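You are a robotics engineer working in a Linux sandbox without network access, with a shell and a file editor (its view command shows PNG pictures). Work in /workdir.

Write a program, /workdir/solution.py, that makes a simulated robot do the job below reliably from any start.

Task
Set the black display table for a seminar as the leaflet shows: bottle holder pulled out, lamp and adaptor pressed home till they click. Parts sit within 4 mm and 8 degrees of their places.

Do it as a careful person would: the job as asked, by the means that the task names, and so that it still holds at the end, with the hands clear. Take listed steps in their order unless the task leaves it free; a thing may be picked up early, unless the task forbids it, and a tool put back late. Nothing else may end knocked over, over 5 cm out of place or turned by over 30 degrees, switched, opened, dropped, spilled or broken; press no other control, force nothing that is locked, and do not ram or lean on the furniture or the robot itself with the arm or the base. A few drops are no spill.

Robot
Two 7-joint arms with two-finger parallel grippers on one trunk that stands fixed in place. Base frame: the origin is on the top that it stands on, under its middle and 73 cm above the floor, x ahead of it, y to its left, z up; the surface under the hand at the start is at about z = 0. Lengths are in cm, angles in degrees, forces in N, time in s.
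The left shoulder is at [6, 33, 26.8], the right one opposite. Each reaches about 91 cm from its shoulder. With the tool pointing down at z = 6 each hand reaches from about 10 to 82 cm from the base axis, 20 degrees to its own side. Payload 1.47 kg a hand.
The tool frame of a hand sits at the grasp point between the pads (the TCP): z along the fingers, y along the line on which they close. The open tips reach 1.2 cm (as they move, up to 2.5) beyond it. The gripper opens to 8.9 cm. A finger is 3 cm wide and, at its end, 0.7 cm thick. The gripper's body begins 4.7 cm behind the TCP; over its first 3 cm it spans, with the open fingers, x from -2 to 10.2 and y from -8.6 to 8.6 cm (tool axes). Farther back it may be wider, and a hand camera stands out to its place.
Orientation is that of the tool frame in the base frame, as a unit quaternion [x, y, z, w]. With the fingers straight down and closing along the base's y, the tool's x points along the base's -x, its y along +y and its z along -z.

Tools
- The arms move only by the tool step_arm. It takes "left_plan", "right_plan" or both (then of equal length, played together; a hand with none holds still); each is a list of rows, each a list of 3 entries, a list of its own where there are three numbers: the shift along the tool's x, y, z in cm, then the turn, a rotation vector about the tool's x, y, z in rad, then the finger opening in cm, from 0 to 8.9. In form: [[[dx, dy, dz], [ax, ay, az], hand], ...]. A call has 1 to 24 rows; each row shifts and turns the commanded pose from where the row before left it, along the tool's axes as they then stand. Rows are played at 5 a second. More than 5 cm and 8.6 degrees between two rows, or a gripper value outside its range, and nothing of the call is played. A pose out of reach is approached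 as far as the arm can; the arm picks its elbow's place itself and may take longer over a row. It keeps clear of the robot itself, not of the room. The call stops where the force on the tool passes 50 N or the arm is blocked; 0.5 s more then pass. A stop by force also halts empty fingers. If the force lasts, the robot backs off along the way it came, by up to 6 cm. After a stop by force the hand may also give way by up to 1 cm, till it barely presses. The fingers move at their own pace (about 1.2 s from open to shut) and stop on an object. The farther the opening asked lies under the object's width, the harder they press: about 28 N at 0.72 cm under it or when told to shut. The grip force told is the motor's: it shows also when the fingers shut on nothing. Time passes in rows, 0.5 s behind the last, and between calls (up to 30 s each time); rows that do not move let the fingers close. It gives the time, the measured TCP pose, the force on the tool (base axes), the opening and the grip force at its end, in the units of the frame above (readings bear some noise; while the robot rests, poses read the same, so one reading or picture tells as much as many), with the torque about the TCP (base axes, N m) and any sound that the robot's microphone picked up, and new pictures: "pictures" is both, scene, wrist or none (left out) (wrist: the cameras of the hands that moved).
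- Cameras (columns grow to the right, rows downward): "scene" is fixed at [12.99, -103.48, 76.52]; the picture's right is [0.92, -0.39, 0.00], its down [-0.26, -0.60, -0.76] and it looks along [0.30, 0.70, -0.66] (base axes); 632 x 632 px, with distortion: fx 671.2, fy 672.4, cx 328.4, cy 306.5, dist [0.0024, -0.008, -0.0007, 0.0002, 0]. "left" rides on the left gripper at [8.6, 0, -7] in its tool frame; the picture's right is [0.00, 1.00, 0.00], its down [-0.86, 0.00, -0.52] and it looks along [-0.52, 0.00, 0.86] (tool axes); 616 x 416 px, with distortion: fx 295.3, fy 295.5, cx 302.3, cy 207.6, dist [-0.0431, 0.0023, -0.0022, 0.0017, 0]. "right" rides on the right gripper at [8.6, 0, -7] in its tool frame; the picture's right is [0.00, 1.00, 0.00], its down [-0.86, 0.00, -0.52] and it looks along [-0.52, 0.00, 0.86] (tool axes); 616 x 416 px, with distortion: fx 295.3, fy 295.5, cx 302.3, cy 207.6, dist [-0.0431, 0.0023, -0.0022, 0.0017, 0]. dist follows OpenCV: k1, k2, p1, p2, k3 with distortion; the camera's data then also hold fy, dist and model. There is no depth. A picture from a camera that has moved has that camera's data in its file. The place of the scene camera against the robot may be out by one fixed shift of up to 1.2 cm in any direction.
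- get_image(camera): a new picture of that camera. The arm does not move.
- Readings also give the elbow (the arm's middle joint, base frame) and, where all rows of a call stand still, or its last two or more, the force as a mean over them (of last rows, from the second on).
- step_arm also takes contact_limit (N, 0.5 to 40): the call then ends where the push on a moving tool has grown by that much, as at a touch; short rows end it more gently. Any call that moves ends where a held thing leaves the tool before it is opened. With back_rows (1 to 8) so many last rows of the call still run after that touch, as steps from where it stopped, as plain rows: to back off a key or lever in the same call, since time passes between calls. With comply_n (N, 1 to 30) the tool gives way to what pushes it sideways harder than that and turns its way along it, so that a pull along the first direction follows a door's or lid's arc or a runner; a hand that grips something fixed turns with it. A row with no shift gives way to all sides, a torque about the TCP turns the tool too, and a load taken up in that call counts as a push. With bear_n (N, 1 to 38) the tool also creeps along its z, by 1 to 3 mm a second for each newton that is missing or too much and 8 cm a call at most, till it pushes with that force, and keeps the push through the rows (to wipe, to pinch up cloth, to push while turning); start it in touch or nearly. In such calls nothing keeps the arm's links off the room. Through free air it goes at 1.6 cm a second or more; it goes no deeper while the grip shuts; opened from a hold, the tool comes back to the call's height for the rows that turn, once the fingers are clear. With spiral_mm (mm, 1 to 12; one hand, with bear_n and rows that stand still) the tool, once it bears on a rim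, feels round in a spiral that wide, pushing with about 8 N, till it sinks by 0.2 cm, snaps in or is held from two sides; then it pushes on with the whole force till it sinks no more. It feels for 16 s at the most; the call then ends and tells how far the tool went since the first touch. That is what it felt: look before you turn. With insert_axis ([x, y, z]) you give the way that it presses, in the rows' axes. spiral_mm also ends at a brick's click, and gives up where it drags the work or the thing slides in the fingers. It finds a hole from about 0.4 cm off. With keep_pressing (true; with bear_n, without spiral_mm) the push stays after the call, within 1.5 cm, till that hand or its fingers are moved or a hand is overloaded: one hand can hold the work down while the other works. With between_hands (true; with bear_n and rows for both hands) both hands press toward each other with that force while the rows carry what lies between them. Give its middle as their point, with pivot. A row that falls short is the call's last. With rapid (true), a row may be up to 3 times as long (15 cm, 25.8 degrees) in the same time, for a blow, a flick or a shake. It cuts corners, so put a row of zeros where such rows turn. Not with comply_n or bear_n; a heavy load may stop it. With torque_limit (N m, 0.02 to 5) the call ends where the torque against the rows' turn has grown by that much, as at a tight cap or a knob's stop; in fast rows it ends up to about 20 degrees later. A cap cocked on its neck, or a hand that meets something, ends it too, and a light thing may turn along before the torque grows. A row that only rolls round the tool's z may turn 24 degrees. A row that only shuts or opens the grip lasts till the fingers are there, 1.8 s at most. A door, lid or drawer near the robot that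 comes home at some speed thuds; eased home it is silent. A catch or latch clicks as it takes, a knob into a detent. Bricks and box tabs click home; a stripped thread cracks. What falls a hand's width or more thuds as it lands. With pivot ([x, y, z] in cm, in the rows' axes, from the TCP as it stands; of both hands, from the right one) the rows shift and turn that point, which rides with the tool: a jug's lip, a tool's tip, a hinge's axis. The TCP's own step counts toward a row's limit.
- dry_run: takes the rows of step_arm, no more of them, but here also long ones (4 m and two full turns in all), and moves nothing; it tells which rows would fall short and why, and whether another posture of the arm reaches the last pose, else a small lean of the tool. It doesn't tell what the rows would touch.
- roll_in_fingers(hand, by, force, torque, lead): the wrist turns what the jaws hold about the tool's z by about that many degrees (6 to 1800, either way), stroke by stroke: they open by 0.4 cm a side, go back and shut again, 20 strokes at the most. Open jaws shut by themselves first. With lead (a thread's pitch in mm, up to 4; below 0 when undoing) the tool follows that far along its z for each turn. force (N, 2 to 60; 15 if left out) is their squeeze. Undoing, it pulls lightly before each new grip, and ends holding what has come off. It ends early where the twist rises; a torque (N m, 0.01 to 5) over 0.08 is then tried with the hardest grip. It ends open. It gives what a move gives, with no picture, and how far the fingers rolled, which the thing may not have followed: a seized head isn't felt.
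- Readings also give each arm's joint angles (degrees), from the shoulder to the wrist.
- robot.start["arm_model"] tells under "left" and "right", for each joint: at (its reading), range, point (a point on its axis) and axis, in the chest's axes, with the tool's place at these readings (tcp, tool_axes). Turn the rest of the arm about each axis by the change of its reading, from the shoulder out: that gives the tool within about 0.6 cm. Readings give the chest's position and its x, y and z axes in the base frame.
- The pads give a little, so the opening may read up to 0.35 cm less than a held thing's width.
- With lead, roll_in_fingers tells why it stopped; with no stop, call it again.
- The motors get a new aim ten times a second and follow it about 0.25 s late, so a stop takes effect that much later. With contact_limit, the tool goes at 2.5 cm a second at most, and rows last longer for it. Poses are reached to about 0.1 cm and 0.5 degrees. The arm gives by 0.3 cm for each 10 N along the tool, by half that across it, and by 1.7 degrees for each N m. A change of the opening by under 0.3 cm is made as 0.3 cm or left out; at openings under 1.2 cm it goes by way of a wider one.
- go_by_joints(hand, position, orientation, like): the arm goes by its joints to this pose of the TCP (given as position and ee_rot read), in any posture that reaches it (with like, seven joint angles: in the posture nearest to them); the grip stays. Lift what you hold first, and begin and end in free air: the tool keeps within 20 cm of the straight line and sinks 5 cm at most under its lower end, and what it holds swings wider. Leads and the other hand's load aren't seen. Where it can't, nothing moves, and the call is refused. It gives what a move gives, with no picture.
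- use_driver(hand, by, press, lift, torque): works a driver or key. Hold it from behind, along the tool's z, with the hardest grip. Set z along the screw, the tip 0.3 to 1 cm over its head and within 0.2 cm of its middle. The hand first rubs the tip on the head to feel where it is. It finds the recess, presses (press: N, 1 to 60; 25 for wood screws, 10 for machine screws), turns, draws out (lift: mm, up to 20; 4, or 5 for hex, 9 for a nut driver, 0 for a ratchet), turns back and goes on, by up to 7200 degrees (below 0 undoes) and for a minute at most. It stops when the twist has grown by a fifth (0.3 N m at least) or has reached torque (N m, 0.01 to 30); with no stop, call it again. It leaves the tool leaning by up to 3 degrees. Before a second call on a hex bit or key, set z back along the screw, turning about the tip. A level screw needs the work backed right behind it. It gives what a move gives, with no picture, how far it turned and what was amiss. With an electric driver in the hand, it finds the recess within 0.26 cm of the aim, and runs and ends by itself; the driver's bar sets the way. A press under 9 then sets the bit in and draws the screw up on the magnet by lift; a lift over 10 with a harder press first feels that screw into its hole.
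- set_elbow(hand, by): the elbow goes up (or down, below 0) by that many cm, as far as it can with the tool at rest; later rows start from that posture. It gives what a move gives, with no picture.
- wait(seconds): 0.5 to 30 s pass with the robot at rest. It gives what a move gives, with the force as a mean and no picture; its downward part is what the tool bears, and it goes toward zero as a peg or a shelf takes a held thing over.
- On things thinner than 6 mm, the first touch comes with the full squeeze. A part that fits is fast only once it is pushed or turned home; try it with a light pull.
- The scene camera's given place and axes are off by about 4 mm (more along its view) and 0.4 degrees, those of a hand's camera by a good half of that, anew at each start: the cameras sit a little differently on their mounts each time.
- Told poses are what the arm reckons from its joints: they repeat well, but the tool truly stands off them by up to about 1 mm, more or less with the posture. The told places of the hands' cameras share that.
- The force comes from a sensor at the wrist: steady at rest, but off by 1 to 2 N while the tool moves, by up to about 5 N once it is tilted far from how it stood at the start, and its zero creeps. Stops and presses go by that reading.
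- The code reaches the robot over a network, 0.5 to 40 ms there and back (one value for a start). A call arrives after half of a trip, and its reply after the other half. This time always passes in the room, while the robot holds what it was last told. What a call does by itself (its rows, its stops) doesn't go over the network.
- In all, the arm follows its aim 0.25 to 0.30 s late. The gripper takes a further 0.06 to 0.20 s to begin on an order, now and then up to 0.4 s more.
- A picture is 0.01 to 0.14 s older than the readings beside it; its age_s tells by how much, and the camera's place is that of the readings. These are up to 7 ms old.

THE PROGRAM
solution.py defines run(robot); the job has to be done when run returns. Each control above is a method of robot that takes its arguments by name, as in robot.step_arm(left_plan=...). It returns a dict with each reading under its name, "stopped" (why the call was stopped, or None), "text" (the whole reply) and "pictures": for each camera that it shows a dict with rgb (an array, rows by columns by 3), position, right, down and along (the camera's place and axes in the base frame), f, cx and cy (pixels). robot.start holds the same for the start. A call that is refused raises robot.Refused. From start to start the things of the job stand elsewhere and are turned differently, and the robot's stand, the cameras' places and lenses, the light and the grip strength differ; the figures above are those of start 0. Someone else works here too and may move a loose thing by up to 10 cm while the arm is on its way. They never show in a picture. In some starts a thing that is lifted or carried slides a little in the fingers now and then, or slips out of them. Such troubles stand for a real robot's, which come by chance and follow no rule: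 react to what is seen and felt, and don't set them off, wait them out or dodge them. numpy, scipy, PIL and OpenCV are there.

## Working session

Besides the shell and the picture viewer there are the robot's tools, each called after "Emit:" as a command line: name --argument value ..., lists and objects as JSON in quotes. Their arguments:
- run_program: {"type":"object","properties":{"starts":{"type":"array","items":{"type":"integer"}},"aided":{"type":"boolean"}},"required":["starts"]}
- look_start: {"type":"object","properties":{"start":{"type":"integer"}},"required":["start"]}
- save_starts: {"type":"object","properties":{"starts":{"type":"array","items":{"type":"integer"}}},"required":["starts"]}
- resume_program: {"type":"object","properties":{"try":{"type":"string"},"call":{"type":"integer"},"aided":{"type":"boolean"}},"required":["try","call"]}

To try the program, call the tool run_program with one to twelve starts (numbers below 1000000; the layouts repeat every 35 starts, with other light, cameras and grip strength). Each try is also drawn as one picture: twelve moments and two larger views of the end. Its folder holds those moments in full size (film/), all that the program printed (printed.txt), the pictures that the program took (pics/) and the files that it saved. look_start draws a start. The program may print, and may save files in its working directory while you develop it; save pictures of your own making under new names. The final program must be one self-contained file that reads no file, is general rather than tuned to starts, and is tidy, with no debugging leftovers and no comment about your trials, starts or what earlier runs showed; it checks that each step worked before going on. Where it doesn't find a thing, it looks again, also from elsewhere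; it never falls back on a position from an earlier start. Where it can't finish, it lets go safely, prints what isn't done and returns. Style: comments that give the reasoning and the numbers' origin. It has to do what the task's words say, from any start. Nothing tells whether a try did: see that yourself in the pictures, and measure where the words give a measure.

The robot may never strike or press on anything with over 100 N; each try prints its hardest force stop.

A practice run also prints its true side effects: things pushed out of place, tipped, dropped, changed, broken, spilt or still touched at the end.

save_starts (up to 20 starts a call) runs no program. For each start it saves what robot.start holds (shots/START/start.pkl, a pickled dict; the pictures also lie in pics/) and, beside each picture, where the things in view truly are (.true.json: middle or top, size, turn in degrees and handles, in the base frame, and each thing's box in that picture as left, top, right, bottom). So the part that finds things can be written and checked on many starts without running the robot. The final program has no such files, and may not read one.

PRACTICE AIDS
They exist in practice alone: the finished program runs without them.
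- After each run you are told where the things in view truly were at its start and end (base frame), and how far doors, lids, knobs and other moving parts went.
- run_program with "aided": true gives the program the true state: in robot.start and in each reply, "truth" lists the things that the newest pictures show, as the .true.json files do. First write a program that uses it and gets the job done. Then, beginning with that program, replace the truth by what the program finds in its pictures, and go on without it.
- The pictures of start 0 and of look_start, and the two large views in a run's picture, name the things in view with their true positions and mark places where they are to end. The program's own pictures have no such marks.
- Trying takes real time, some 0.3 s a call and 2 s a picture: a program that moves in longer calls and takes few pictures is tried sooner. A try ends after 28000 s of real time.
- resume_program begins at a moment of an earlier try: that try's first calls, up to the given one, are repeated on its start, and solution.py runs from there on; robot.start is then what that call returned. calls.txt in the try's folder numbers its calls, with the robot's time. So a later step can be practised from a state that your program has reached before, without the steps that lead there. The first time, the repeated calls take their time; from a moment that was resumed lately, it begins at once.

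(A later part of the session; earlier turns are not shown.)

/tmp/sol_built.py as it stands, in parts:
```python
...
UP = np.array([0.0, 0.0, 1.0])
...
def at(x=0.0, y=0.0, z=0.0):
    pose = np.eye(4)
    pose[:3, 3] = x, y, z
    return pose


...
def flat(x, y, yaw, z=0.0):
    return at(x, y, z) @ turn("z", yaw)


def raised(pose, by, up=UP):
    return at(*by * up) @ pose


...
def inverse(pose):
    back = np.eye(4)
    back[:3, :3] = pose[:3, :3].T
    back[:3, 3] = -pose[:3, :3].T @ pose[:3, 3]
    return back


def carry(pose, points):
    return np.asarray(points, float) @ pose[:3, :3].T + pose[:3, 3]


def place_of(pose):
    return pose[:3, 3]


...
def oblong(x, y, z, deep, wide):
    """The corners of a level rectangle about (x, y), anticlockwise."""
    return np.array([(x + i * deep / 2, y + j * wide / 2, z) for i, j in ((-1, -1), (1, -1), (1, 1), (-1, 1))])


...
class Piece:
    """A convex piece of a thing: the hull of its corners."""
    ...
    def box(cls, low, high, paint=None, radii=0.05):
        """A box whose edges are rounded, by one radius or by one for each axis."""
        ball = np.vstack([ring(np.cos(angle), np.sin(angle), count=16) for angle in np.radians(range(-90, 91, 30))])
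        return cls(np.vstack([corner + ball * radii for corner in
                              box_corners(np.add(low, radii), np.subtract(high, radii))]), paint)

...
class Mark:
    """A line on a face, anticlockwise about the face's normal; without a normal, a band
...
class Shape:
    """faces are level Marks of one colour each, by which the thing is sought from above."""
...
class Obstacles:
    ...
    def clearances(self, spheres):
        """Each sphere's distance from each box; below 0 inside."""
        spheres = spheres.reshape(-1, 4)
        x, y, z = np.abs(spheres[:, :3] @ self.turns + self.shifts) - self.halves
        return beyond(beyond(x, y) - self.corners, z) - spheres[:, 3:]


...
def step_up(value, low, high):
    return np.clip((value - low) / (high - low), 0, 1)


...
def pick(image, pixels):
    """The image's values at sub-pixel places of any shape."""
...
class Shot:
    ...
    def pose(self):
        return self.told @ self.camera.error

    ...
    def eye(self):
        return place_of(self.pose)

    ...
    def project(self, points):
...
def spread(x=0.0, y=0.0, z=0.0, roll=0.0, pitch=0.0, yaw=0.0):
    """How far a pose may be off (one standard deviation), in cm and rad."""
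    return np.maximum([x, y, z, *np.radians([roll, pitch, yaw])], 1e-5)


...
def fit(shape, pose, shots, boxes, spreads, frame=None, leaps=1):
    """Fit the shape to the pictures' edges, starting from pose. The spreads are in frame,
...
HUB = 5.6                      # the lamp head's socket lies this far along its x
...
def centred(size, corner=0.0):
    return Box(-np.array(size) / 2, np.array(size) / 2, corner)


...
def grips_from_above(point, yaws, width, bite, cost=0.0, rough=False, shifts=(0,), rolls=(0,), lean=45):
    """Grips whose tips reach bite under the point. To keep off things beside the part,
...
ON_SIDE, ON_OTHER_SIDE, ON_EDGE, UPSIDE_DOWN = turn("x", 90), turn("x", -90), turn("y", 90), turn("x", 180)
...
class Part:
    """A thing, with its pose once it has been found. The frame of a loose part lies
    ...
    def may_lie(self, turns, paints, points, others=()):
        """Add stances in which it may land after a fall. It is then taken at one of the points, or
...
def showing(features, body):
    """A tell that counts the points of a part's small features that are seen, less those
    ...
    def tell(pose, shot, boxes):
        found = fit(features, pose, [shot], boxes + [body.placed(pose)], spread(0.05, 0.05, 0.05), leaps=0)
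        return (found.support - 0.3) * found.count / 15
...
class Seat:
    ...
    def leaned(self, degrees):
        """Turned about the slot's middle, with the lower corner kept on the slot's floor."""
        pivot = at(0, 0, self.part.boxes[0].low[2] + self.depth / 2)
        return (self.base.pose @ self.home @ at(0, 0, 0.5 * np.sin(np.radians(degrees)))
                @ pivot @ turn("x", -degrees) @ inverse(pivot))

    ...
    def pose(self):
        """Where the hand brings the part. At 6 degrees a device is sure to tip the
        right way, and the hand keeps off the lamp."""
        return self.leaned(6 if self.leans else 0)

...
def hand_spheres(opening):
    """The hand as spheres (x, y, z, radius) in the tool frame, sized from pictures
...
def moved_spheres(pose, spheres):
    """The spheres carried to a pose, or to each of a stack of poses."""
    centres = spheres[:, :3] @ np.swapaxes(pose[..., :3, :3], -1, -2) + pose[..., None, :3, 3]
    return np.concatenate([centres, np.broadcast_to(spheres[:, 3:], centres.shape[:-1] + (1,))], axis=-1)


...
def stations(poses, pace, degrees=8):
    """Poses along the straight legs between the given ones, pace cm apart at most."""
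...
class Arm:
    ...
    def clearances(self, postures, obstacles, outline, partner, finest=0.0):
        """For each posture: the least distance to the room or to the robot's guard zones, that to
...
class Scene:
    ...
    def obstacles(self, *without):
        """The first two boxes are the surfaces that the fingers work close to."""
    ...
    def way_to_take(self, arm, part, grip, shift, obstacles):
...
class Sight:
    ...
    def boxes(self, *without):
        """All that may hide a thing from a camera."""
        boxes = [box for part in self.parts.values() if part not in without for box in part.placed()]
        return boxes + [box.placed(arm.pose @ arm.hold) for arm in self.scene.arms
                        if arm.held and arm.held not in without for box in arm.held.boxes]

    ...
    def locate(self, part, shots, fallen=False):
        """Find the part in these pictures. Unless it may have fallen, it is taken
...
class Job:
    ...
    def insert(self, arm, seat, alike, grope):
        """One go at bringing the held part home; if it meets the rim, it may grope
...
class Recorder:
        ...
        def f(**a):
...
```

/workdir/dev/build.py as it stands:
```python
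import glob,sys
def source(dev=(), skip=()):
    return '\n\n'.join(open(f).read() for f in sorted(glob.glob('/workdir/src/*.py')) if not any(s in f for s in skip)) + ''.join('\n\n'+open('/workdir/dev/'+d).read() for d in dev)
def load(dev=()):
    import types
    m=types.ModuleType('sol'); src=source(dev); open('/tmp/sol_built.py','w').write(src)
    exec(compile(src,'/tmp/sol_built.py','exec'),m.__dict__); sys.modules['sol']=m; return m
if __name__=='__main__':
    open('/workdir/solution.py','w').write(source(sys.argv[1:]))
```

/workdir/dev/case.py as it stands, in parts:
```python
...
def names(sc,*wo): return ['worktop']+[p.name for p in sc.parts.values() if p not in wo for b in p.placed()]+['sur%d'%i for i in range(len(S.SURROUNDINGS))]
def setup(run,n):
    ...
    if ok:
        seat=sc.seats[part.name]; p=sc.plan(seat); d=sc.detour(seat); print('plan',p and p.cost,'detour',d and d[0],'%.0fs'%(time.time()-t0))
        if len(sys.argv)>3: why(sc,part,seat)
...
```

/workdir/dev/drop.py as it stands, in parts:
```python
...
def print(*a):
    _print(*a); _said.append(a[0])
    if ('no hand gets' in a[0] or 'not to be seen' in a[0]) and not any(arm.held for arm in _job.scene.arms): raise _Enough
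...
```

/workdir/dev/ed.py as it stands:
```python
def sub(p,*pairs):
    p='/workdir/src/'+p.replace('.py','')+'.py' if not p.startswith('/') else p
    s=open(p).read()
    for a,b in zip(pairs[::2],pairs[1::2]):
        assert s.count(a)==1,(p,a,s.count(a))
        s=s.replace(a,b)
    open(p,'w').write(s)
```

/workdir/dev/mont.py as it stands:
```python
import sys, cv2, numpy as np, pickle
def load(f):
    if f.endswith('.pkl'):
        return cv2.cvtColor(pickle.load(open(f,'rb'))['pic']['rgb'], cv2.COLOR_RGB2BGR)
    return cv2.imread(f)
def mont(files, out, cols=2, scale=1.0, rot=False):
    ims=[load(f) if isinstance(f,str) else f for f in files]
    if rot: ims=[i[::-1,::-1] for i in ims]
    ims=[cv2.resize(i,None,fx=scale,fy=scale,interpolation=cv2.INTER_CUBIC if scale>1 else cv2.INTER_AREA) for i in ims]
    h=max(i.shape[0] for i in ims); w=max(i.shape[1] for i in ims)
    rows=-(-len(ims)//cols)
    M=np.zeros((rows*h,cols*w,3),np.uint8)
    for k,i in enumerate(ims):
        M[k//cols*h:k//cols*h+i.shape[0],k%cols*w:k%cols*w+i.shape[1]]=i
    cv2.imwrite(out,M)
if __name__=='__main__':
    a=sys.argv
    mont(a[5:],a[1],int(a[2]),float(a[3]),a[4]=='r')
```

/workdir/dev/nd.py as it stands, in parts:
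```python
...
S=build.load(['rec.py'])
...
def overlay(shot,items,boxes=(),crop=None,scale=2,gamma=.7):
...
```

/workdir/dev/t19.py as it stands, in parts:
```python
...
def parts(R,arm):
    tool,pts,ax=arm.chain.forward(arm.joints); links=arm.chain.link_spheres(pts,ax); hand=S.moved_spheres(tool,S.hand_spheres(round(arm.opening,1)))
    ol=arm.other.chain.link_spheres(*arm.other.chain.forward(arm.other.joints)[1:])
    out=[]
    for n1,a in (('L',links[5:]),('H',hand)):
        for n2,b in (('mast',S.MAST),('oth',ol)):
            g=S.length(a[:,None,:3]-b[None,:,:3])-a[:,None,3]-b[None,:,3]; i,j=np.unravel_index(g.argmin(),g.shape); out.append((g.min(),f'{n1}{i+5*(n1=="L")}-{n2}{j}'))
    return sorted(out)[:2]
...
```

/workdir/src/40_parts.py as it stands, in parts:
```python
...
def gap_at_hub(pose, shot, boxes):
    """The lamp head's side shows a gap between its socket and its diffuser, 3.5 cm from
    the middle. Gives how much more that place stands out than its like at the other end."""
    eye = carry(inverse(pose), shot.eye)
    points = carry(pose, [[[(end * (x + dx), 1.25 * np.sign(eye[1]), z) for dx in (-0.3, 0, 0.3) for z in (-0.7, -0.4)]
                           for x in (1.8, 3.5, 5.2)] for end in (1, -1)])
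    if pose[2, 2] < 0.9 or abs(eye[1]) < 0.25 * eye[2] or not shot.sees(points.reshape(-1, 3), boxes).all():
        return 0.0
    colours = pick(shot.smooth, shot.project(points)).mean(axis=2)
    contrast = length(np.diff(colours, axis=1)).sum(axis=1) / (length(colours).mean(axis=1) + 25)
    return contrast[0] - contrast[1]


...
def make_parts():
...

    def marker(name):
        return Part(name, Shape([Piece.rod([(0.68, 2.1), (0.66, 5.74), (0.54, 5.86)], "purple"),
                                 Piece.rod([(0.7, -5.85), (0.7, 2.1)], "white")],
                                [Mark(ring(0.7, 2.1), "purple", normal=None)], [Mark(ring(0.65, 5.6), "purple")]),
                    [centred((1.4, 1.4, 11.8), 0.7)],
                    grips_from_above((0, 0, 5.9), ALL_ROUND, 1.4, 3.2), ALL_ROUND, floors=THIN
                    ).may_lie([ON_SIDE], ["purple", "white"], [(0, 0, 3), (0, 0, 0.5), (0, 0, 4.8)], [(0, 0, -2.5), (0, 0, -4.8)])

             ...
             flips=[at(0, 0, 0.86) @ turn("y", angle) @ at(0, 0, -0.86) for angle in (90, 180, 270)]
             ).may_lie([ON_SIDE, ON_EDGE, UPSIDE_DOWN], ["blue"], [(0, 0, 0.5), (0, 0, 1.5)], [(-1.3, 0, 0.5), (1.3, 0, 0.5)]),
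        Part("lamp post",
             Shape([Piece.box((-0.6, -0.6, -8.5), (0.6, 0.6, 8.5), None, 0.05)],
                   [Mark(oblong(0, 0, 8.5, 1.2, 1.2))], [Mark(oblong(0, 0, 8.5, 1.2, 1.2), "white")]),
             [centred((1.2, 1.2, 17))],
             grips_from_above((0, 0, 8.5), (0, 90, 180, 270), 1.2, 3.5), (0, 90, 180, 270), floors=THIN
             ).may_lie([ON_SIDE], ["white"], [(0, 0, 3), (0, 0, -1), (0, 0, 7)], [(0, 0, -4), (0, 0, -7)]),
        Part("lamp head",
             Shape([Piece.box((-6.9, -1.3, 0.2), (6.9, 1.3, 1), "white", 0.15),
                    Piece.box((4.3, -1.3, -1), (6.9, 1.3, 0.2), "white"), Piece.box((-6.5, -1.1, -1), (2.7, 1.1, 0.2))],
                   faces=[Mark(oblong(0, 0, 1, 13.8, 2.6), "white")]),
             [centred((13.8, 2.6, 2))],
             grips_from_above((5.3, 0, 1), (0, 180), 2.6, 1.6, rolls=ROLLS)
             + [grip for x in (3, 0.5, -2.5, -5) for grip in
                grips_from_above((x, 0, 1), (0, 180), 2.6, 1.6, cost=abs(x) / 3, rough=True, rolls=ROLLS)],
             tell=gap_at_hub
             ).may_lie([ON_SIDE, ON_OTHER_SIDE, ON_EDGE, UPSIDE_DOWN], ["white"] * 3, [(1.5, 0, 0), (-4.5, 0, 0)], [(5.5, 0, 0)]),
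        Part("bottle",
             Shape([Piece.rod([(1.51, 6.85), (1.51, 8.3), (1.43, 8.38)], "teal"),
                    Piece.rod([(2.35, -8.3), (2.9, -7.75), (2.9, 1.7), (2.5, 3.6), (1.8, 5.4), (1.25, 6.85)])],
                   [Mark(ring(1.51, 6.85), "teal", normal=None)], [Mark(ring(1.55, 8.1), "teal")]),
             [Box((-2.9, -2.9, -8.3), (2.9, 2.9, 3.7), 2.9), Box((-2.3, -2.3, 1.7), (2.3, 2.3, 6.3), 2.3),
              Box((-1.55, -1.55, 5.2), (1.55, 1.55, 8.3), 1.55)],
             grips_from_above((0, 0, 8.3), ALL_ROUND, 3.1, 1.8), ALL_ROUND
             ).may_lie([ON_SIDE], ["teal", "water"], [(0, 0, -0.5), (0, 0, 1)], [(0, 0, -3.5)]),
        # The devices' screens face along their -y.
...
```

```bash
cd /workdir && sed -i "s#cv2.imwrite('/workdir/v/a.png',mont(\(.*\),4))#mont(\1,'/workdir/v/a.png',4)#" dev/case.py && cat > dev/t40.py <<'E'
from case import *
R,sc,part,shots=setup('022_start212',656); R.si.locate(part,shots,True); ob=sc.obstacles(part); N=names(sc,part)
print(S.carry(S.inverse(part.pose),S.place_of(sc.parts['phone'].pose)))
for bite in (3.2,2.4,1.8):
  for g in S.grips_from_above((0,0,6.9),(0,180),0.8,bite,lean=15):
    T=part.pose@g.tool; o=[]
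    for op in (2.0,0.8):
        c=ob.clearances(S.moved_spheres(S.stations([S.raised(T,9,part.up),T],1.2),S.hand_spheres(op))); k=np.unravel_index(c.argmin(),c.shape); o.append((N[k[1]],round(c.min(),2),k[0]%len(S.hand_spheres(op))))
    print(bite,g.cost,o,[ (lambda t:t and round(t.cost,1))(sc.way_to_take(a,part,g,np.zeros(3),ob)) for a in sc.arms])
E
export OMP_NUM_THREADS=1 OPENBLAS_NUM_THREADS=1; python3 dev/t40.py
```

```text
[ 2.86 -4.16  0.45]
3.2 1.5 [('phone', np.float64(0.46), np.int64(28)), ('phone', np.float64(1.0), np.int64(28))] [None, None]
3.2 0.0 [('phone', np.float64(0.29), np.int64(28)), ('phone', np.float64(0.73), np.int64(30))] [None, None]
3.2 1.5 [('phone', np.float64(0.32), np.int64(28)), ('phone', np.float64(0.89), np.int64(28))] [None, None]
3.2 1.5 [('phone', np.float64(0.32), np.int64(42)), ('phone', np.float64(0.89), np.int64(42))] [None, None]
3.2 0.0 [('phone', np.float64(0.29), np.int64(42)), ('phone', np.float64(0.73), np.int64(43))] [None, None]
3.2 1.5 [('phone', np.float64(0.46), np.int64(42)), ('phone', np.float64(1.0), np.int64(42))] [None, None]
2.4 1.5 [('phone', np.float64(0.96), np.int64(8)), ('phone', np.float64(1.44), np.int64(28))] [None, None]
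2.4 0.0 [('phone', np.float64(0.71), np.int64(28)), ('phone', np.float64(1.19), np.int64(28))] [None, np.float64(2.7)]
2.4 1.5 [('phone', np.float64(0.77), np.int64(28)), ('phone', np.float64(1.24), np.int64(28))] [None, np.float64(2.8)]
2.4 1.5 [('phone', np.float64(0.77), np.int64(42)), ('phone', np.float64(1.24), np.int64(42))] [None, np.float64(1.1)]
2.4 0.0 [('phone', np.float64(0.71), np.int64(42)), ('phone', np.float64(1.19), np.int64(42))] [None, np.float64(1.9)]
2.4 1.5 [('phone', np.float64(0.96), np.int64(26)), ('phone', np.float64(1.44), np.int64(42))] [None, None]
1.8 1.5 [('phone', np.float64(0.93), np.int64(10)), ('phone', np.float64(1.53), np.int64(10))] [None, None]
1.8 0.0 [('phone', np.float64(0.95), np.int64(8)), ('phone', np.float64(1.55), np.int64(8))] [None, np.float64(2.1)]
1.8 1.5 [('phone', np.float64(0.93), np.int64(10)), ('phone', np.float64(1.53), np.int64(10))] [None, np.float64(2.5)]
1.8 1.5 [('phone', np.float64(0.93), np.int64(24)), ('phone', np.float64(1.53), np.int64(24))] [None, np.float64(0.8)]
1.8 0.0 [('phone', np.float64(0.95), np.int64(26)), ('phone', np.float64(1.55), np.int64(26))] [None, np.float64(1.4)]
1.8 1.5 [('phone', np.float64(0.93), np.int64(24)), ('phone', np.float64(1.53), np.int64(24))] [None, None]
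```

```bash
cd /workdir && python3 - <<'E'
import sys; sys.path.insert(0,'/workdir/dev')
from ed import sub
sub('40_parts','''[centred((21.3, 1, 13.8))], grips_from_above((0, 0, 6.9), (0, 180), 0.8, 3.2),''','''[centred((21.3, 1, 13.8))], edge_grips(6.9),''',
'''[centred((6.8, 0.8, 14))], grips_from_above((0, 0, 7), (0, 180), 0.8, 3.2),''','''[centred((6.8, 0.8, 14))], edge_grips(7),''',
'''    parts = [
        Part("table",''','''    def edge_grips(top):
        return [grip for bite, cost in ((3.2, 0), (2, 2.5)) for grip in grips_from_above((0, 0, top), (0, 180), 0.8, bite, cost)]

    parts = [
        Part("table",''',
'''        let down on the nearer finger, which backs off to 0.5 cm behind its top edge."""''','''        let down on the nearer finger, which backs off to 0.5 cm behind its top edge and 1.5 cm under it."""''',
'''        end = at(*back) @ raised(upright, -0.9)
''','''        end = at(*back) @ raised(upright, self.leaned(0)[2, 3] + self.part.boxes[0].high[2] - 1.6 - upright[2, 3])
''')
E
export OMP_NUM_THREADS=1 OPENBLAS_NUM_THREADS=1; python3 dev/case.py 022_start205 644; cp v/a.png v/b.png; python3 dev/case.py 022_start206 590; python3 dev/mont.py v/a.png 1 0.8 n v/b.png v/a.png; cat src/20_shapes.py | sed -n '1,176p' | grep -n "def faces_lying" -A22; grep -n "PAINTS" -A16 src/30_camera.py | head -40
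```

```text
found False true (array([-20.83, -10.89,   1.  ]), 61.0, 180) table at [29.59 -2.02 -0.  ] 19s
found (array([13.37, -7.8 ,  8.33]), array([-0.04, -0.06, -1.  ]), 92) true (array([13.2 , -7.78,  8.  ]), 92.0, 0) table at [29.74 -1.95 -0.  ] 18s
plan None detour None 20s
114:    def faces_lying(self, turned, paints):
115-        """The faces that it shows to the sky when it is turned so; paints has its pieces' colours."""
116-        faces = []
117-        for paint in dict.fromkeys(paints):
118-            corners = carry(turned, np.vstack([piece.corners for piece, own in zip(self.pieces, paints) if own == paint]))
119-            rim = cv2.convexHull(corners[:, :2].astype(np.float32))[:, 0]
120-            faces.append(Mark(np.column_stack([rim, np.full(len(rim), 0.7 * corners[:, 2].max())]), paint))
121-        return faces
122-
123-
124-class Box:
125-    """A box from low to high in the frame pose, its upright edges rounded by corner."""
126-
127-    def __init__(self, low, high, corner=0.0, pose=np.eye(4)):
128-        self.low, self.high = np.array(low, float), np.array(high, float)
129-        self.corner, self.pose = corner, pose
130-
131-    def placed(self, pose):
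132-        return Box(self.low, self.high, self.corner, pose @ self.pose)
133-
134-    @property
135-    def corners(self):
136-        return carry(self.pose, box_corners(self.low, self.high))
```

View /workdir/v/a.png

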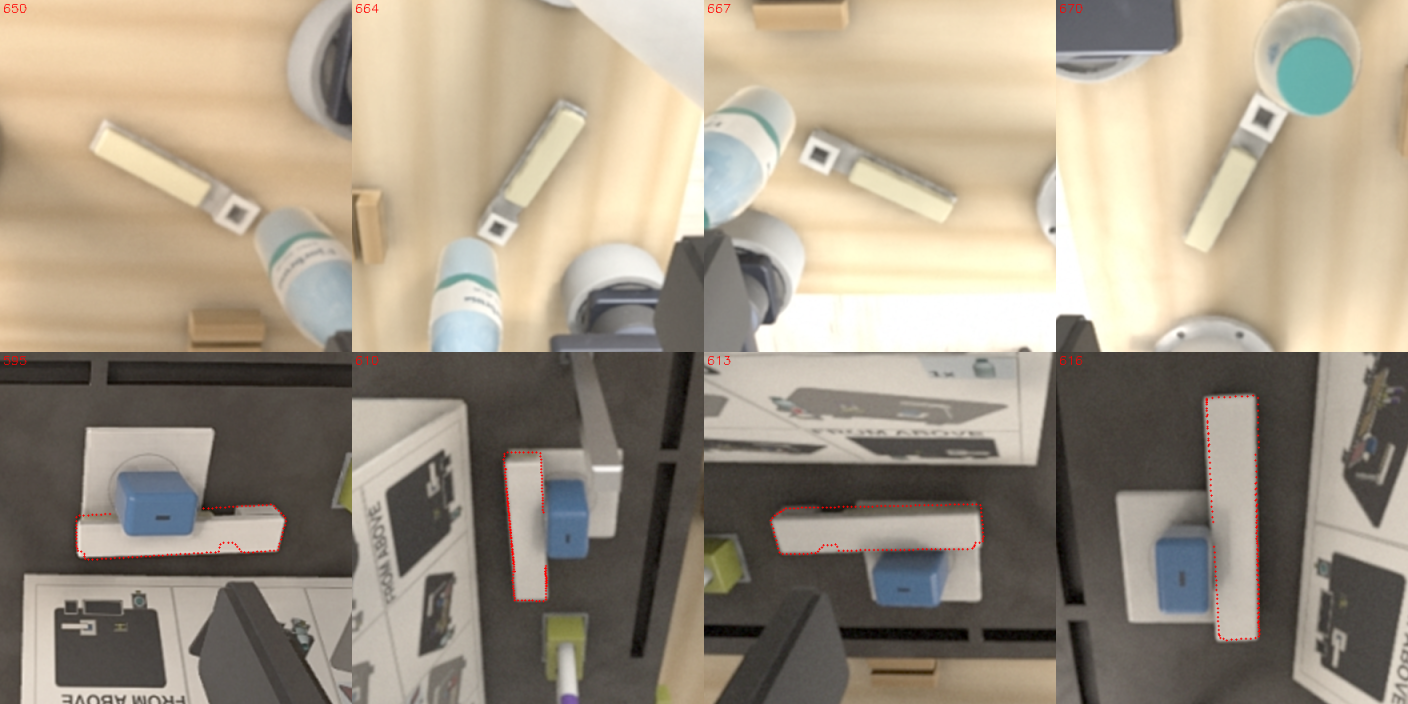

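```bash
cd /workdir && sed -n '1,75p' src/30_camera.py; grep -n "def painted" -A14 src/30_camera.py; sed -n '28,112p' src/20_shapes.py
```

```text
# ---------------------------------------------------------------------------
# Pictures
# ---------------------------------------------------------------------------

def step_up(value, low, high):
    return np.clip((value - low) / (high - low), 0, 1)


def paint_map(rgb, paint):
    """How well each pixel matches a colour, 0 to 1; rgb is balanced so that the white
    socket plate reads 200. Log ratios hold in light and shade alike. Each limit lies
    between the part's own ratio and the worktop's: green - red -0.11, green - blue 0.19."""
    red, green, blue = np.moveaxis(np.log(rgb + 6.0), -1, 0)
    if paint == "green":
        return step_up(green - red, -0.09, -0.02) * step_up(green - blue, 0.28, 0.5)
    if paint == "blue":
        return step_up(green - red, 0.05, 0.22) * step_up(blue - green, 0.12, 0.27)
    if paint == "purple":
        return step_up(red - green, 0.05, 0.18) * step_up(blue - green, 0.15, 0.5)
    if paint == "teal":
        return step_up(green - red, 0.3, 0.5) * step_up(blue - green, 0.25, 0.12)
    if paint == "red":
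        return step_up(red - green, 0.14, 0.24) * step_up(np.abs(green - blue), 0.16, 0.07)
    if paint == "timber":
        return step_up(red - green, 0.14, 0.18) * step_up(green - blue, 0.18, 0.26)
    if paint == "water":
        return step_up(blue - red, 0.05, 0.2)
    if paint == "white":
        return step_up(np.hypot(red - green, green - blue), 0.17, 0.07) * step_up(green, 4.3, 4.8)
    return step_up(green, 4.7, 4.25)  # black


def pick(image, pixels):
    """The image's values at sub-pixel places of any shape."""
    spots = pixels.reshape(-1, 2).astype(np.float32)
    # OpenCV takes maps of fewer than 32767 columns only.
    padded = np.resize(spots, (-(-len(spots) // 1024), 1024, 2))
    values = cv2.remap(image, padded, None, cv2.INTER_LINEAR, borderMode=cv2.BORDER_REPLICATE)
    return values.reshape(-1, *image.shape[2:])[:len(spots)].reshape(*pixels.shape[:-1], *image.shape[2:])


class Camera:
    """What is learned about one camera: the error of its mount and its colour cast."""

    def __init__(self):
        self.error = np.eye(4)
        self.gain = None


def finger_boxes(opening):
    """The fingers and their links as they hide things from the hand's camera."""
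    half, tip = opening / 2, tip_reach(opening)
    boxes = []
    for side in (np.eye(4), turn("z", 180)):
        boxes += [Box((-1.7, half, tip - 1.4), (1.7, half + 0.85, tip + 0.12), pose=side),
                  Box((-1.75, half, tip - 4.0), (1.75, half + 1.45, tip - 1.1), pose=side),
                  Box((-1.9, half, -9), (1.9, half + 5, tip - 3.2), pose=side)]
    return boxes + [Box((-3.5, -5.4, -15), (3.0, 5.4, -4.2))]


class Shot:
    """One picture of a hand's camera. The fingers and the robot's body hide part of it."""

    def __init__(self, picture, camera, tool, opening, body):
        self.camera, self.tool = camera, tool
        self.raw = picture["rgb"]
        self.focal = np.array([picture["f"], picture.get("fy", picture["f"])])
        self.centre = np.array([picture["cx"], picture["cy"]])
        self.dist = np.array(picture.get("dist", np.zeros(5)), float)
        self.told = at(*picture["position"])
        self.told[:3, :3] = Rotation.from_matrix(
            np.column_stack([picture["right"], picture["down"], picture["along"]])).as_matrix()
        self.own = [box.placed(tool) for box in finger_boxes(opening)]
        self.smooth = cv2.GaussianBlur(self.raw.astype(np.float32), (0, 0), 0.6)
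        self.maps = {}
93:    def painted(self, paint):
94-        key = (paint, *self.camera.gain)
95-        if key not in self.maps:
96-            self.maps[key] = paint_map(self.smooth * self.camera.gain, paint).astype(np.float32)
97-        return self.maps[key]
98-
99-    def project(self, points):
100-        local = carry(inverse(self.pose), points)
101-        # Far outside the picture the lens model folds back, so such rays are clipped.
102-        x, y = np.moveaxis(np.clip(local[..., :2] / np.maximum(local[..., 2:], 0.1), -1.8, 1.8), -1, 0)
103-        k1, k2, p1, p2, k3 = self.dist
104-        r2 = x * x + y * y
105-        radial = 1 + r2 * (k1 + r2 * (k2 + r2 * k3))
106-        return self.centre + self.focal * np.stack([x * radial + 2 * p1 * x * y + p2 * (r2 + 2 * x * x),
107-                                                    y * radial + 2 * p2 * x * y + p1 * (r2 + 2 * y * y)], axis=-1)
    directions = unit(legs[leg])
    return corners[leg + 1] - (ends[leg] - way)[:, None] * directions, directions


class Piece:
    """A convex piece of a thing: the hull of its corners."""

    def __init__(self, corners, paint=None):
        self.corners, self.paint = np.array(corners, float), paint

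    @classmethod
    def box(cls, low, high, paint=None, radii=0.05):
        """A box whose edges are rounded, by one radius or by one for each axis."""
        ball = np.vstack([ring(np.cos(angle), np.sin(angle), count=16) for angle in np.radians(range(-90, 91, 30))])
        return cls(np.vstack([corner + ball * radii for corner in
                              box_corners(np.add(low, radii), np.subtract(high, radii))]), paint)

    @classmethod
    def rod(cls, levels, paint=None, x=0.0):
        """A round, upright piece, given by pairs of radius and height."""
        return cls(np.vstack([ring(radius, z, x) for radius, z in levels]), paint)


class Mark:
    """A line on a face, anticlockwise about the face's normal; without a normal, a band
    round a rod. paint is the colour on its left, or 'light' or 'dark' if that side is
    just the lighter or darker one."""

    def __init__(self, corners, paint=None, normal=UP, closed=True):
        self.corners, self.paint = np.array(corners, float), paint
        self.normal, self.closed = normal, closed


class Lines:
    """Points on the lines that a camera sees of a shape, in the shape's frame."""

    def __init__(self, points, directions, outward, paints):
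        self.points, self.directions, self.outward, self.paints = points, directions, outward, paints

    def only(self, keep):
        return Lines(self.points[keep], self.directions[keep], self.outward[keep], self.paints[keep])

    def __len__(self):
        return len(self.points)


class Shape:
    """faces are level Marks of one colour each, by which the thing is sought from above."""

    def __init__(self, pieces=(), marks=(), faces=(), spacing=0.3):
        self.pieces, self.marks, self.faces, self.spacing = list(pieces), list(marks), faces, spacing
        self.middle = np.vstack([part.corners for part in self.pieces + self.marks]).mean(axis=0)

    def lines(self, eye):
        """The pieces' outlines and the marks that face the eye."""
        ahead = unit(self.middle - eye)
        across = unit(np.cross(ahead, np.eye(3)[np.argmin(np.abs(ahead))]))
        screen = np.array([across, np.cross(ahead, across)]).T

        def on_screen(points):
            return (points - eye) @ screen / np.maximum((points - eye) @ ahead, 0.5)[:, None]

        found, hulls = [], []
        for piece in self.pieces:
            order = cv2.convexHull(on_screen(piece.corners).astype(np.float32), returnPoints=False).ravel()
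            points, directions = along(piece.corners[order], self.spacing)
            outward = unit(np.cross(directions, points - eye))
            outward *= np.sign(((points - piece.corners.mean(axis=0)) * outward).sum(axis=1))[:, None]
            found.append([points, directions, outward, piece.paint])
            hulls.append(on_screen(piece.corners[order]))
        # Where two pieces overlap in the picture, neither shows an outline.
        for i, part in enumerate(found):
            spots = on_screen(part[0] + 0.1 * part[2])
            free = np.ones(len(spots), bool)
            for hull in hulls[:i] + hulls[i + 1:]:
                side, reach = np.roll(hull, -1, axis=0) - hull, spots[:, None] - hull
                free &= (side[:, 0] * reach[..., 1] - side[:, 1] * reach[..., 0] < 0).any(axis=1)
            part[:3] = [column[free] for column in part[:3]]
        for mark in self.marks:
            points, directions = along(mark.corners, self.spacing, mark.closed)
            normals = unit(points * [1, 1, 0]) if mark.normal is None else np.tile(mark.normal, (len(points), 1))
            facing = (unit(eye - points) * normals).sum(axis=1) > 0.25
            found.append([points[facing], directions[facing], np.cross(directions, normals)[facing], mark.paint])
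        return Lines(*(np.vstack([part[i] for part in found]) for i in range(3)),
                     np.concatenate([np.full(len(part[0]), part[3] or "", "U8") for part in found]))
```

```bash
cd /workdir && cat > dev/t41.py <<'E'
from case import *
R,sc,part,shots=setup('022_start205',644)
t=[t for s in shots for t in s.truth if t['name']=='lamp head'][-1]
sh=S.Shape([S.Piece.box((-6.9,-1.3,0.2),(6.9,1.3,1),None,.15)],[S.Mark(S.carry(S.UPSIDE_DOWN,S.oblong(5.6,0,1,1.25,1.25)),'dark',(0,0,-1)),S.Mark(S.carry(S.UPSIDE_DOWN,S.oblong(5.6,0,1,2.6,2.6)),'white',(0,0,-1)),S.Mark(S.carry(S.UPSIDE_DOWN,S.oblong(-1.9,0,1,9.2,2.2)),None,(0,0,-1))])
fs=[S.fit(sh,S.flat(*t['centre'][:2],t['yaw']+y,1)@S.UPSIDE_DOWN,shots,[],S.spread(.3,.3,yaw=3)) for y in (0,180)]; print([(f.support,f.count) for f in fs]); P=max(fs,key=lambda f:f.support).pose
for s in shots:
    for pts in ([(x,0,-1) for x in (-5,-3,-1,1)],[(x,y,1) for x in (-5,0) for y in (-4,4)],[(3.5,0,.2)],[(5.6,1,-1)]):
        c=np.log(S.pick(s.smooth*s.camera.gain,s.project(S.carry(P,pts)))+6).mean(0); print('g-r %.2f g-b %.2f g %.2f'%(c[1]-c[0],c[1]-c[2],c[1]),end=' | ')
    print()
mont([overlay(s,[(sh,P,(0,0,255))],crop=(t['centre'],70),scale=3) for s in shots[:3]],'v/a.png',3)
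E
export OMP_NUM_THREADS=1 OPENBLAS_NUM_THREADS=1; python3 dev/t41.py
```

```text
[(0.6565809940121717, 962), (0.41747979471304764, 962)]
g-r -0.03 g-b 0.18 g 5.33 | g-r -0.13 g-b 0.21 g 5.02 | g-r -0.02 g-b 0.03 g 4.81 | g-r -0.01 g-b 0.01 g 5.10 | 
g-r -0.06 g-b 0.20 g 5.12 | g-r -0.14 g-b 0.24 g 4.92 | g-r -0.04 g-b 0.07 g 4.62 | g-r -0.03 g-b 0.04 g 5.16 | 
g-r -0.06 g-b 0.19 g 5.20 | g-r -0.14 g-b 0.24 g 4.99 | g-r -0.03 g-b 0.05 g 4.79 | g-r -0.03 g-b 0.03 g 5.21 | 
g-r -0.06 g-b 0.19 g 5.14 | g-r -0.14 g-b 0.23 g 4.96 | g-r -0.03 g-b 0.05 g 4.69 | g-r -0.03 g-b 0.04 g 5.22 | 
```

View /workdir/v/a.png

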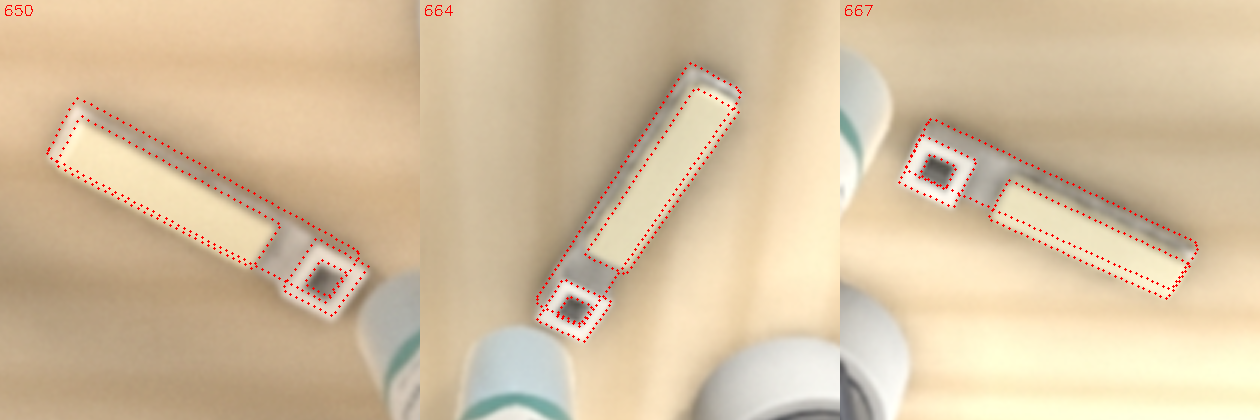

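```bash
cd /workdir && python3 - <<'E'
import sys; sys.path.insert(0,'/workdir/dev')
from ed import sub
sub('30_camera','''    if paint == "water":''','''    if paint == "cream":
        return step_up(green - red, -0.11, -0.07) * step_up(np.abs(green - blue - 0.2), 0.13, 0.07)
    if paint == "water":''')
sub('40_parts','''        Part("lamp head",
             Shape([Piece.box((-6.9, -1.3, 0.2), (6.9, 1.3, 1), "white", 0.15),
                    Piece.box((4.3, -1.3, -1), (6.9, 1.3, 0.2), "white"), Piece.box((-6.5, -1.1, -1), (2.7, 1.1, 0.2))],
                   faces=[Mark(oblong(0, 0, 1, 13.8, 2.6), "white")]),
             [centred((13.8, 2.6, 2))],
''','''        Part("lamp head", head, [centred((13.8, 2.6, 2))],
''','''             tell=gap_at_hub
             ).may_lie([ON_SIDE, ON_OTHER_SIDE, ON_EDGE, UPSIDE_DOWN], ["white"] * 3, [(1.5, 0, 0), (-4.5, 0, 0)], [(5.5, 0, 0)]),
''','''             tell=lambda pose, *more: (gap_at_hub if pose[2, 2] > 0.9 else showing(head, centred((9, 1, 1))))(pose, *more)
             ).may_lie([ON_SIDE, ON_OTHER_SIDE, ON_EDGE, UPSIDE_DOWN], ["white", "white", "cream"],
                       [(1.5, 0, 0), (-4.5, 0, 0)], [(5.5, 0, 0)]),
''','''
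    def marker(name):''','''    # The lamp head is a bar, with a socket and a diffuser under it.
    head = Shape([Piece.box((-6.9, -1.3, 0.2), (6.9, 1.3, 1), "white", 0.15),
                  Piece.box((4.3, -1.3, -1), (6.9, 1.3, 0.2), "white"), Piece.box((-6.5, -1.1, -1), (2.7, 1.1, 0.2))],
                 [Mark(carry(UPSIDE_DOWN, oblong(x, 0, 1, *size)), paint, -UP)
                  for x, size, paint in ((HUB, (1.25, 1.25), "dark"), (-1.9, (9.2, 2.2), "cream"))],
                 [Mark(oblong(0, 0, 1, 13.8, 2.6), "white")])

    def marker(name):''',
'''    if pose[2, 2] < 0.9 or abs(eye[1])''','''    if abs(eye[1])''')
sub('/workdir/dev/case.py','''        seat=sc.seats[part.name]; p=''','''        if part.tell: print('tell',[round(sum(part.tell(part.pose@f,s,R.si.boxes(part)) for s in shots),1) for f in part.flips])
        seat=sc.seats[part.name]; p=''')
E
export OMP_NUM_THREADS=1 OPENBLAS_NUM_THREADS=1; (for c in "205 644" "206 590" "204 760"; do set -- $c; echo "$c $(python3 dev/case.py 022_start$1 $2)"; done > /tmp/o1 &  for c in "209 554 why" "213 336" "208 326 why" ; do set -- $c; echo "$c $(python3 dev/case.py 022_start$1 $2 $3)"; done > /tmp/o2; wait); cat /tmp/o1 /tmp/o2 | sed 's/np.float64//g; s/array//g' | cut -c1-200
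```

```text
205 644 found (([-20.92, -11.04,   1.  ]), ([-0.,  0., -1.]), 61) true (([-20.83, -10.89,   1.  ]), 61.0, 180) table at [29.59 -2.02 -0.  ] 23s
tell [23.5, 3.0]
plan None detour None 24s
206 590 found (([13.22, -7.73,  8.6 ]), ([-0.01,  0.93,  0.36]), -88) true (([13.2 , -7.78,  8.  ]), 92.0, 0) table at [29.74 -1.95 -0.  ] 18s
tell [12.9, 11.2]
plan None detour None 18s
204 760 found (([-20.88,  -8.64,   1.3 ]), ([ 0., -1., -0.]), 62) true (([-20.46,  -8.7 ,   1.3 ]), 62.0, 90) table at [24.61  3.03 -0.  ] 22s
tell [18.1, 9.2]
plan 5.4861603703007615 detour 6.1418803608772725 29s
209 554 why found (([ -3.56, -21.34,   1.3 ]), ([ 0.,  1., -0.]), -100) true (([ -3.49, -21.27,   1.3 ]), -100.0, 90) table at [ 29.62 -22.03  -0.  ] 23s
tell [15.0, 11.1]
plan None detour None 23s
shift [-0.  0. -0.]
   table 38 mincost 1.0
   table tablet 4 mincost 1.0
   tablet table 10 mincost 2.0
   tablet 8 mincost 3.5
   tablet device block 9 mincost 5.0
   table worktop 3 mincost 5.5
   l:take r:take 1 mincost 5.5
   tablet phone 2 mincost 6.5
   worktop table 5 mincost 7.0
   worktop tablet 4 mincost 7.0
   table adaptor rest 5 mincost 7.0
   tablet worktop 1 mincost 10.0
213 336 found (([-19.67,  -9.61,   1.3 ]), ([-0., -1.,  0.]), -137) true (([-19.65,  -9.47,   1.3 ]), -136.0, 90) table at [ 24.65 -32.02   0.  ] 21s
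tell [19.7, 13.0]
plan 8.064837378449143 detour 11.017951124322307 24s
208 326 why found (([-0.1 , 25.12,  1.5 ]), ([-0.,  1.,  0.]), 71) true (([-0.12, 25.2 ,  1.5 ]), 71.0, 90) table at [ 24.64 -32.    -0.  ] 9s
tell [6.1, -1.1, -0.1, -1.7]
plan None detour None 10s
shift [-4. -0. -0.]
   bottle holder table 52 mincost 1.0
   table bottle holder 55 mincost 2.0
   table 22 mincost 2.0
   bottle holder bottle holder 5 mincost 4.0
   worktop bottle holder 7 mincost 5.5
   table worktop 2 mincost 6.5
   leaflet worktop 2 mincost 7.0
   bottle holder 3 mincost 7.0
   leaflet bottle holder 4 mincost 7.0
   worktop table 6 mincost 7.0
   leaflet leaflet 2 mincost 10.0
   worktop 1 mincost 10.0
   bottle holder worktop 1 mincost 11.0
```

```bash
cd /workdir && export OMP_NUM_THREADS=1 OPENBLAS_NUM_THREADS=1; cat dev/dry.py | head -70; (for p in "lamp head" "adaptor" "first marker" ; do timeout 500 python3 dev/fall.py "$p" 24 > "/tmp/f_$p.txt" 2>&1; done &  for p in phone "pen block" "lamp post" bottle; do timeout 400 python3 dev/fall.py "$p" 24 > "/tmp/f_$p.txt" 2>&1; done; wait); for f in /tmp/f_*.txt; do echo "$f $(grep -c OK "$f") / $(wc -l < "$f")"; done
```

```text
"""dry.py layouts... : the whole job's planning on a kinematic stand-in, with true places and no pictures"""
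import sys,time,pickle; sys.path.insert(0,'/workdir/dev')
import build,numpy as np
S=build.load(); R=S.Rotation
TR=pickle.load(open('/workdir/dev/truths.pkl','rb'))
NAMES={'pen block':'pen block','adaptor':'mains adaptor','lamp post':'lamp post','lamp head':'lamp head','bottle':'small bottle','tablet':'display tablet','phone':'phone','marker board':'marker board','device block':'device block','adaptor rest':'adaptor rest'}
def load_truth(sc,things):
    by={}
    for t in things[::-1]:
        if t['name']=='board marker':
            m=by.setdefault('markers',[])
            if all(S.length(np.array(t['centre'])-o['centre'])>1 for o in m) and t['centre'][2]<8: m.append(t)
        else: by[t['name']]=t
    P=sc.parts; tp=lambda t:S.flat(*t['centre'][:2],t['yaw'],t['centre'][2])@S.turn('x',90*(t['tilt']>45))
    h=by['display table bottle holder']['centre']; P['table'].pose=S.flat(h[0]-5.8,h[1]-S.HOLDER_Y,0); P['bottle holder'].pose=P['table'].pose@S.at(0,S.HOLDER_Y)
    lf=min((t for t in things if t['name']=='leaflet'),key=lambda t:abs(t['centre'][1]-P['table'].pose[1,3]),default=None); P['leaflet'].pose=S.flat(*lf['centre'][:2],lf['yaw']+90)@S.at(-9.65) if lf and abs(lf['centre'][1]-P['table'].pose[1,3])<15 else P['table'].pose@S.at(18)
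    for k,v in NAMES.items():
        if v in by: P[k].pose=tp(by[v])
    if P['device block'].pose is not None: P['device block'].pose=P['device block'].pose@S.turn('z',90)
    for k,t in zip(('first marker','second marker'),by['markers']): P[k].pose=tp(t)
    if P['bottle'].pose is None: P['bottle'].pose=P['table'].pose@S.at(-18,24,8.3)
class Robot:
    class Refused(Exception): pass
    def __init__(s,i):
        s.start=pickle.load(open(f'/workdir/shots/{i}/start.pkl','rb')); s.ch={h:S.Chain(s.start,h) for h in S.HANDS}
        s.q={h:np.radians(s.start[h+'_joint angles']) for h in S.HANDS}; s.op={h:8.9 for h in S.HANDS}; s.hops=0; s.floor=0
    def reply(s):
        r={'stopped':None,'pictures':{}}
        for h in S.HANDS:
            t=s.ch[h].forward(s.q[h])[0]; r[h+'_position']=t[:3,3]; r[h+'_ee_rot']=R.from_matrix(t[:3,:3]).as_quat(); r[h+'_joint angles']=np.degrees(s.q[h]); r[h+'_opening']=s.op[h]
        return r
    def go_by_joints(s,hand,position,orientation,like): s.q[hand]=np.radians(like); s.hops+=1; return s.reply()
    def step_arm(s,**a):
        h='left' if 'left_plan' in a else 'right'; t=s.ch[h].forward(s.q[h])[0]
        for sh,rv,op in a[h+'_plan']:
            t=t@S.twist([*sh,*rv]); q=next((q for k in (1,.8,.5,0) if (q:=s.ch[h].follow(t,s.q[h]*[1,1,k,1,1,1,1])) is not None and np.abs(q-s.q[h]).max()<1),None); s.op[h]=max(op,s.floor if op==0 else 0)
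            if q is not None and s.ch[h].room(q)>1: s.q[h]=q
        return s.reply()
    def wait(s,**a): return s.reply()
def stub(job,rb,out):
    sc=job.scene; si=job.sight
    S.Arm.look=lambda arm:None
    si.check=lambda *a:True; si.settle_hold=lambda *a:None; si.missing=lambda *a:[]; si.place_stands=lambda:None
    def search(parts,*a,**k):
        if parts: si.take(S.TOUR[:1],sc.table.pose)
    si.search=search
    def confirm(seat,arm):
        if seat.leans and not si.take([S.View(S.HANDS,S.place_of(seat.part.pose),0,30)]): out.append('noview')
        return True
    si.confirm=confirm
    clamp=job.clamp
    def clamp2(arm,part,grip): rb.floor=grip.width; clamp(arm,part,grip)
    job.clamp=clamp2
    def insert(arm,seat,alike,grope):
        arm.slide(seat.pose@alike@S.inverse(arm.hold)); seat.clicked=True
        if seat is not sc.seats[seat.part.name]: out.append('->%s'%S.place_of(seat.pose).round().astype(int).tolist())
        return True
    job.insert=insert
    if not hasattr(S.Arm,'hop0'): S.Arm.hop0=S.Arm.hop
    def hop(arm,joints):
        if arm.held:
            T=arm.chain.forward(np.linspace(arm.joints,joints,8))[0]; sp=S.moved_spheres(T@arm.hold,arm.held.spheres); z=(sp[...,2]-sp[...,3]).min(axis=1).max()
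            if out[-1][0]=='^': z=max(z,float(out.pop()[1:]))
            out.append('^%.0f'%z)
        S.Arm.hop0(arm,joints)
    S.Arm.hop=hop
    ci=job.close_in
    def close_in(plan,part): out.append('%s:%s%.1f'%(part.name.split()[-1][:4],plan.arm.hand[0],plan.cost)); return ci(plan,part)
    job.close_in=close_in
    S.print=lambda *a:out.append('!!'+' '.join(a).replace('Trouble: ',''))
/tmp/f_adaptor.txt 20 / 24
/tmp/f_bottle.txt 21 / 24
/tmp/f_first marker.txt 19 / 24
/tmp/f_lamp head.txt 7 / 24
/tmp/f_lamp post.txt 19 / 24
/tmp/f_pen block.txt 22 / 24
/tmp/f_phone.txt 10 / 24
```

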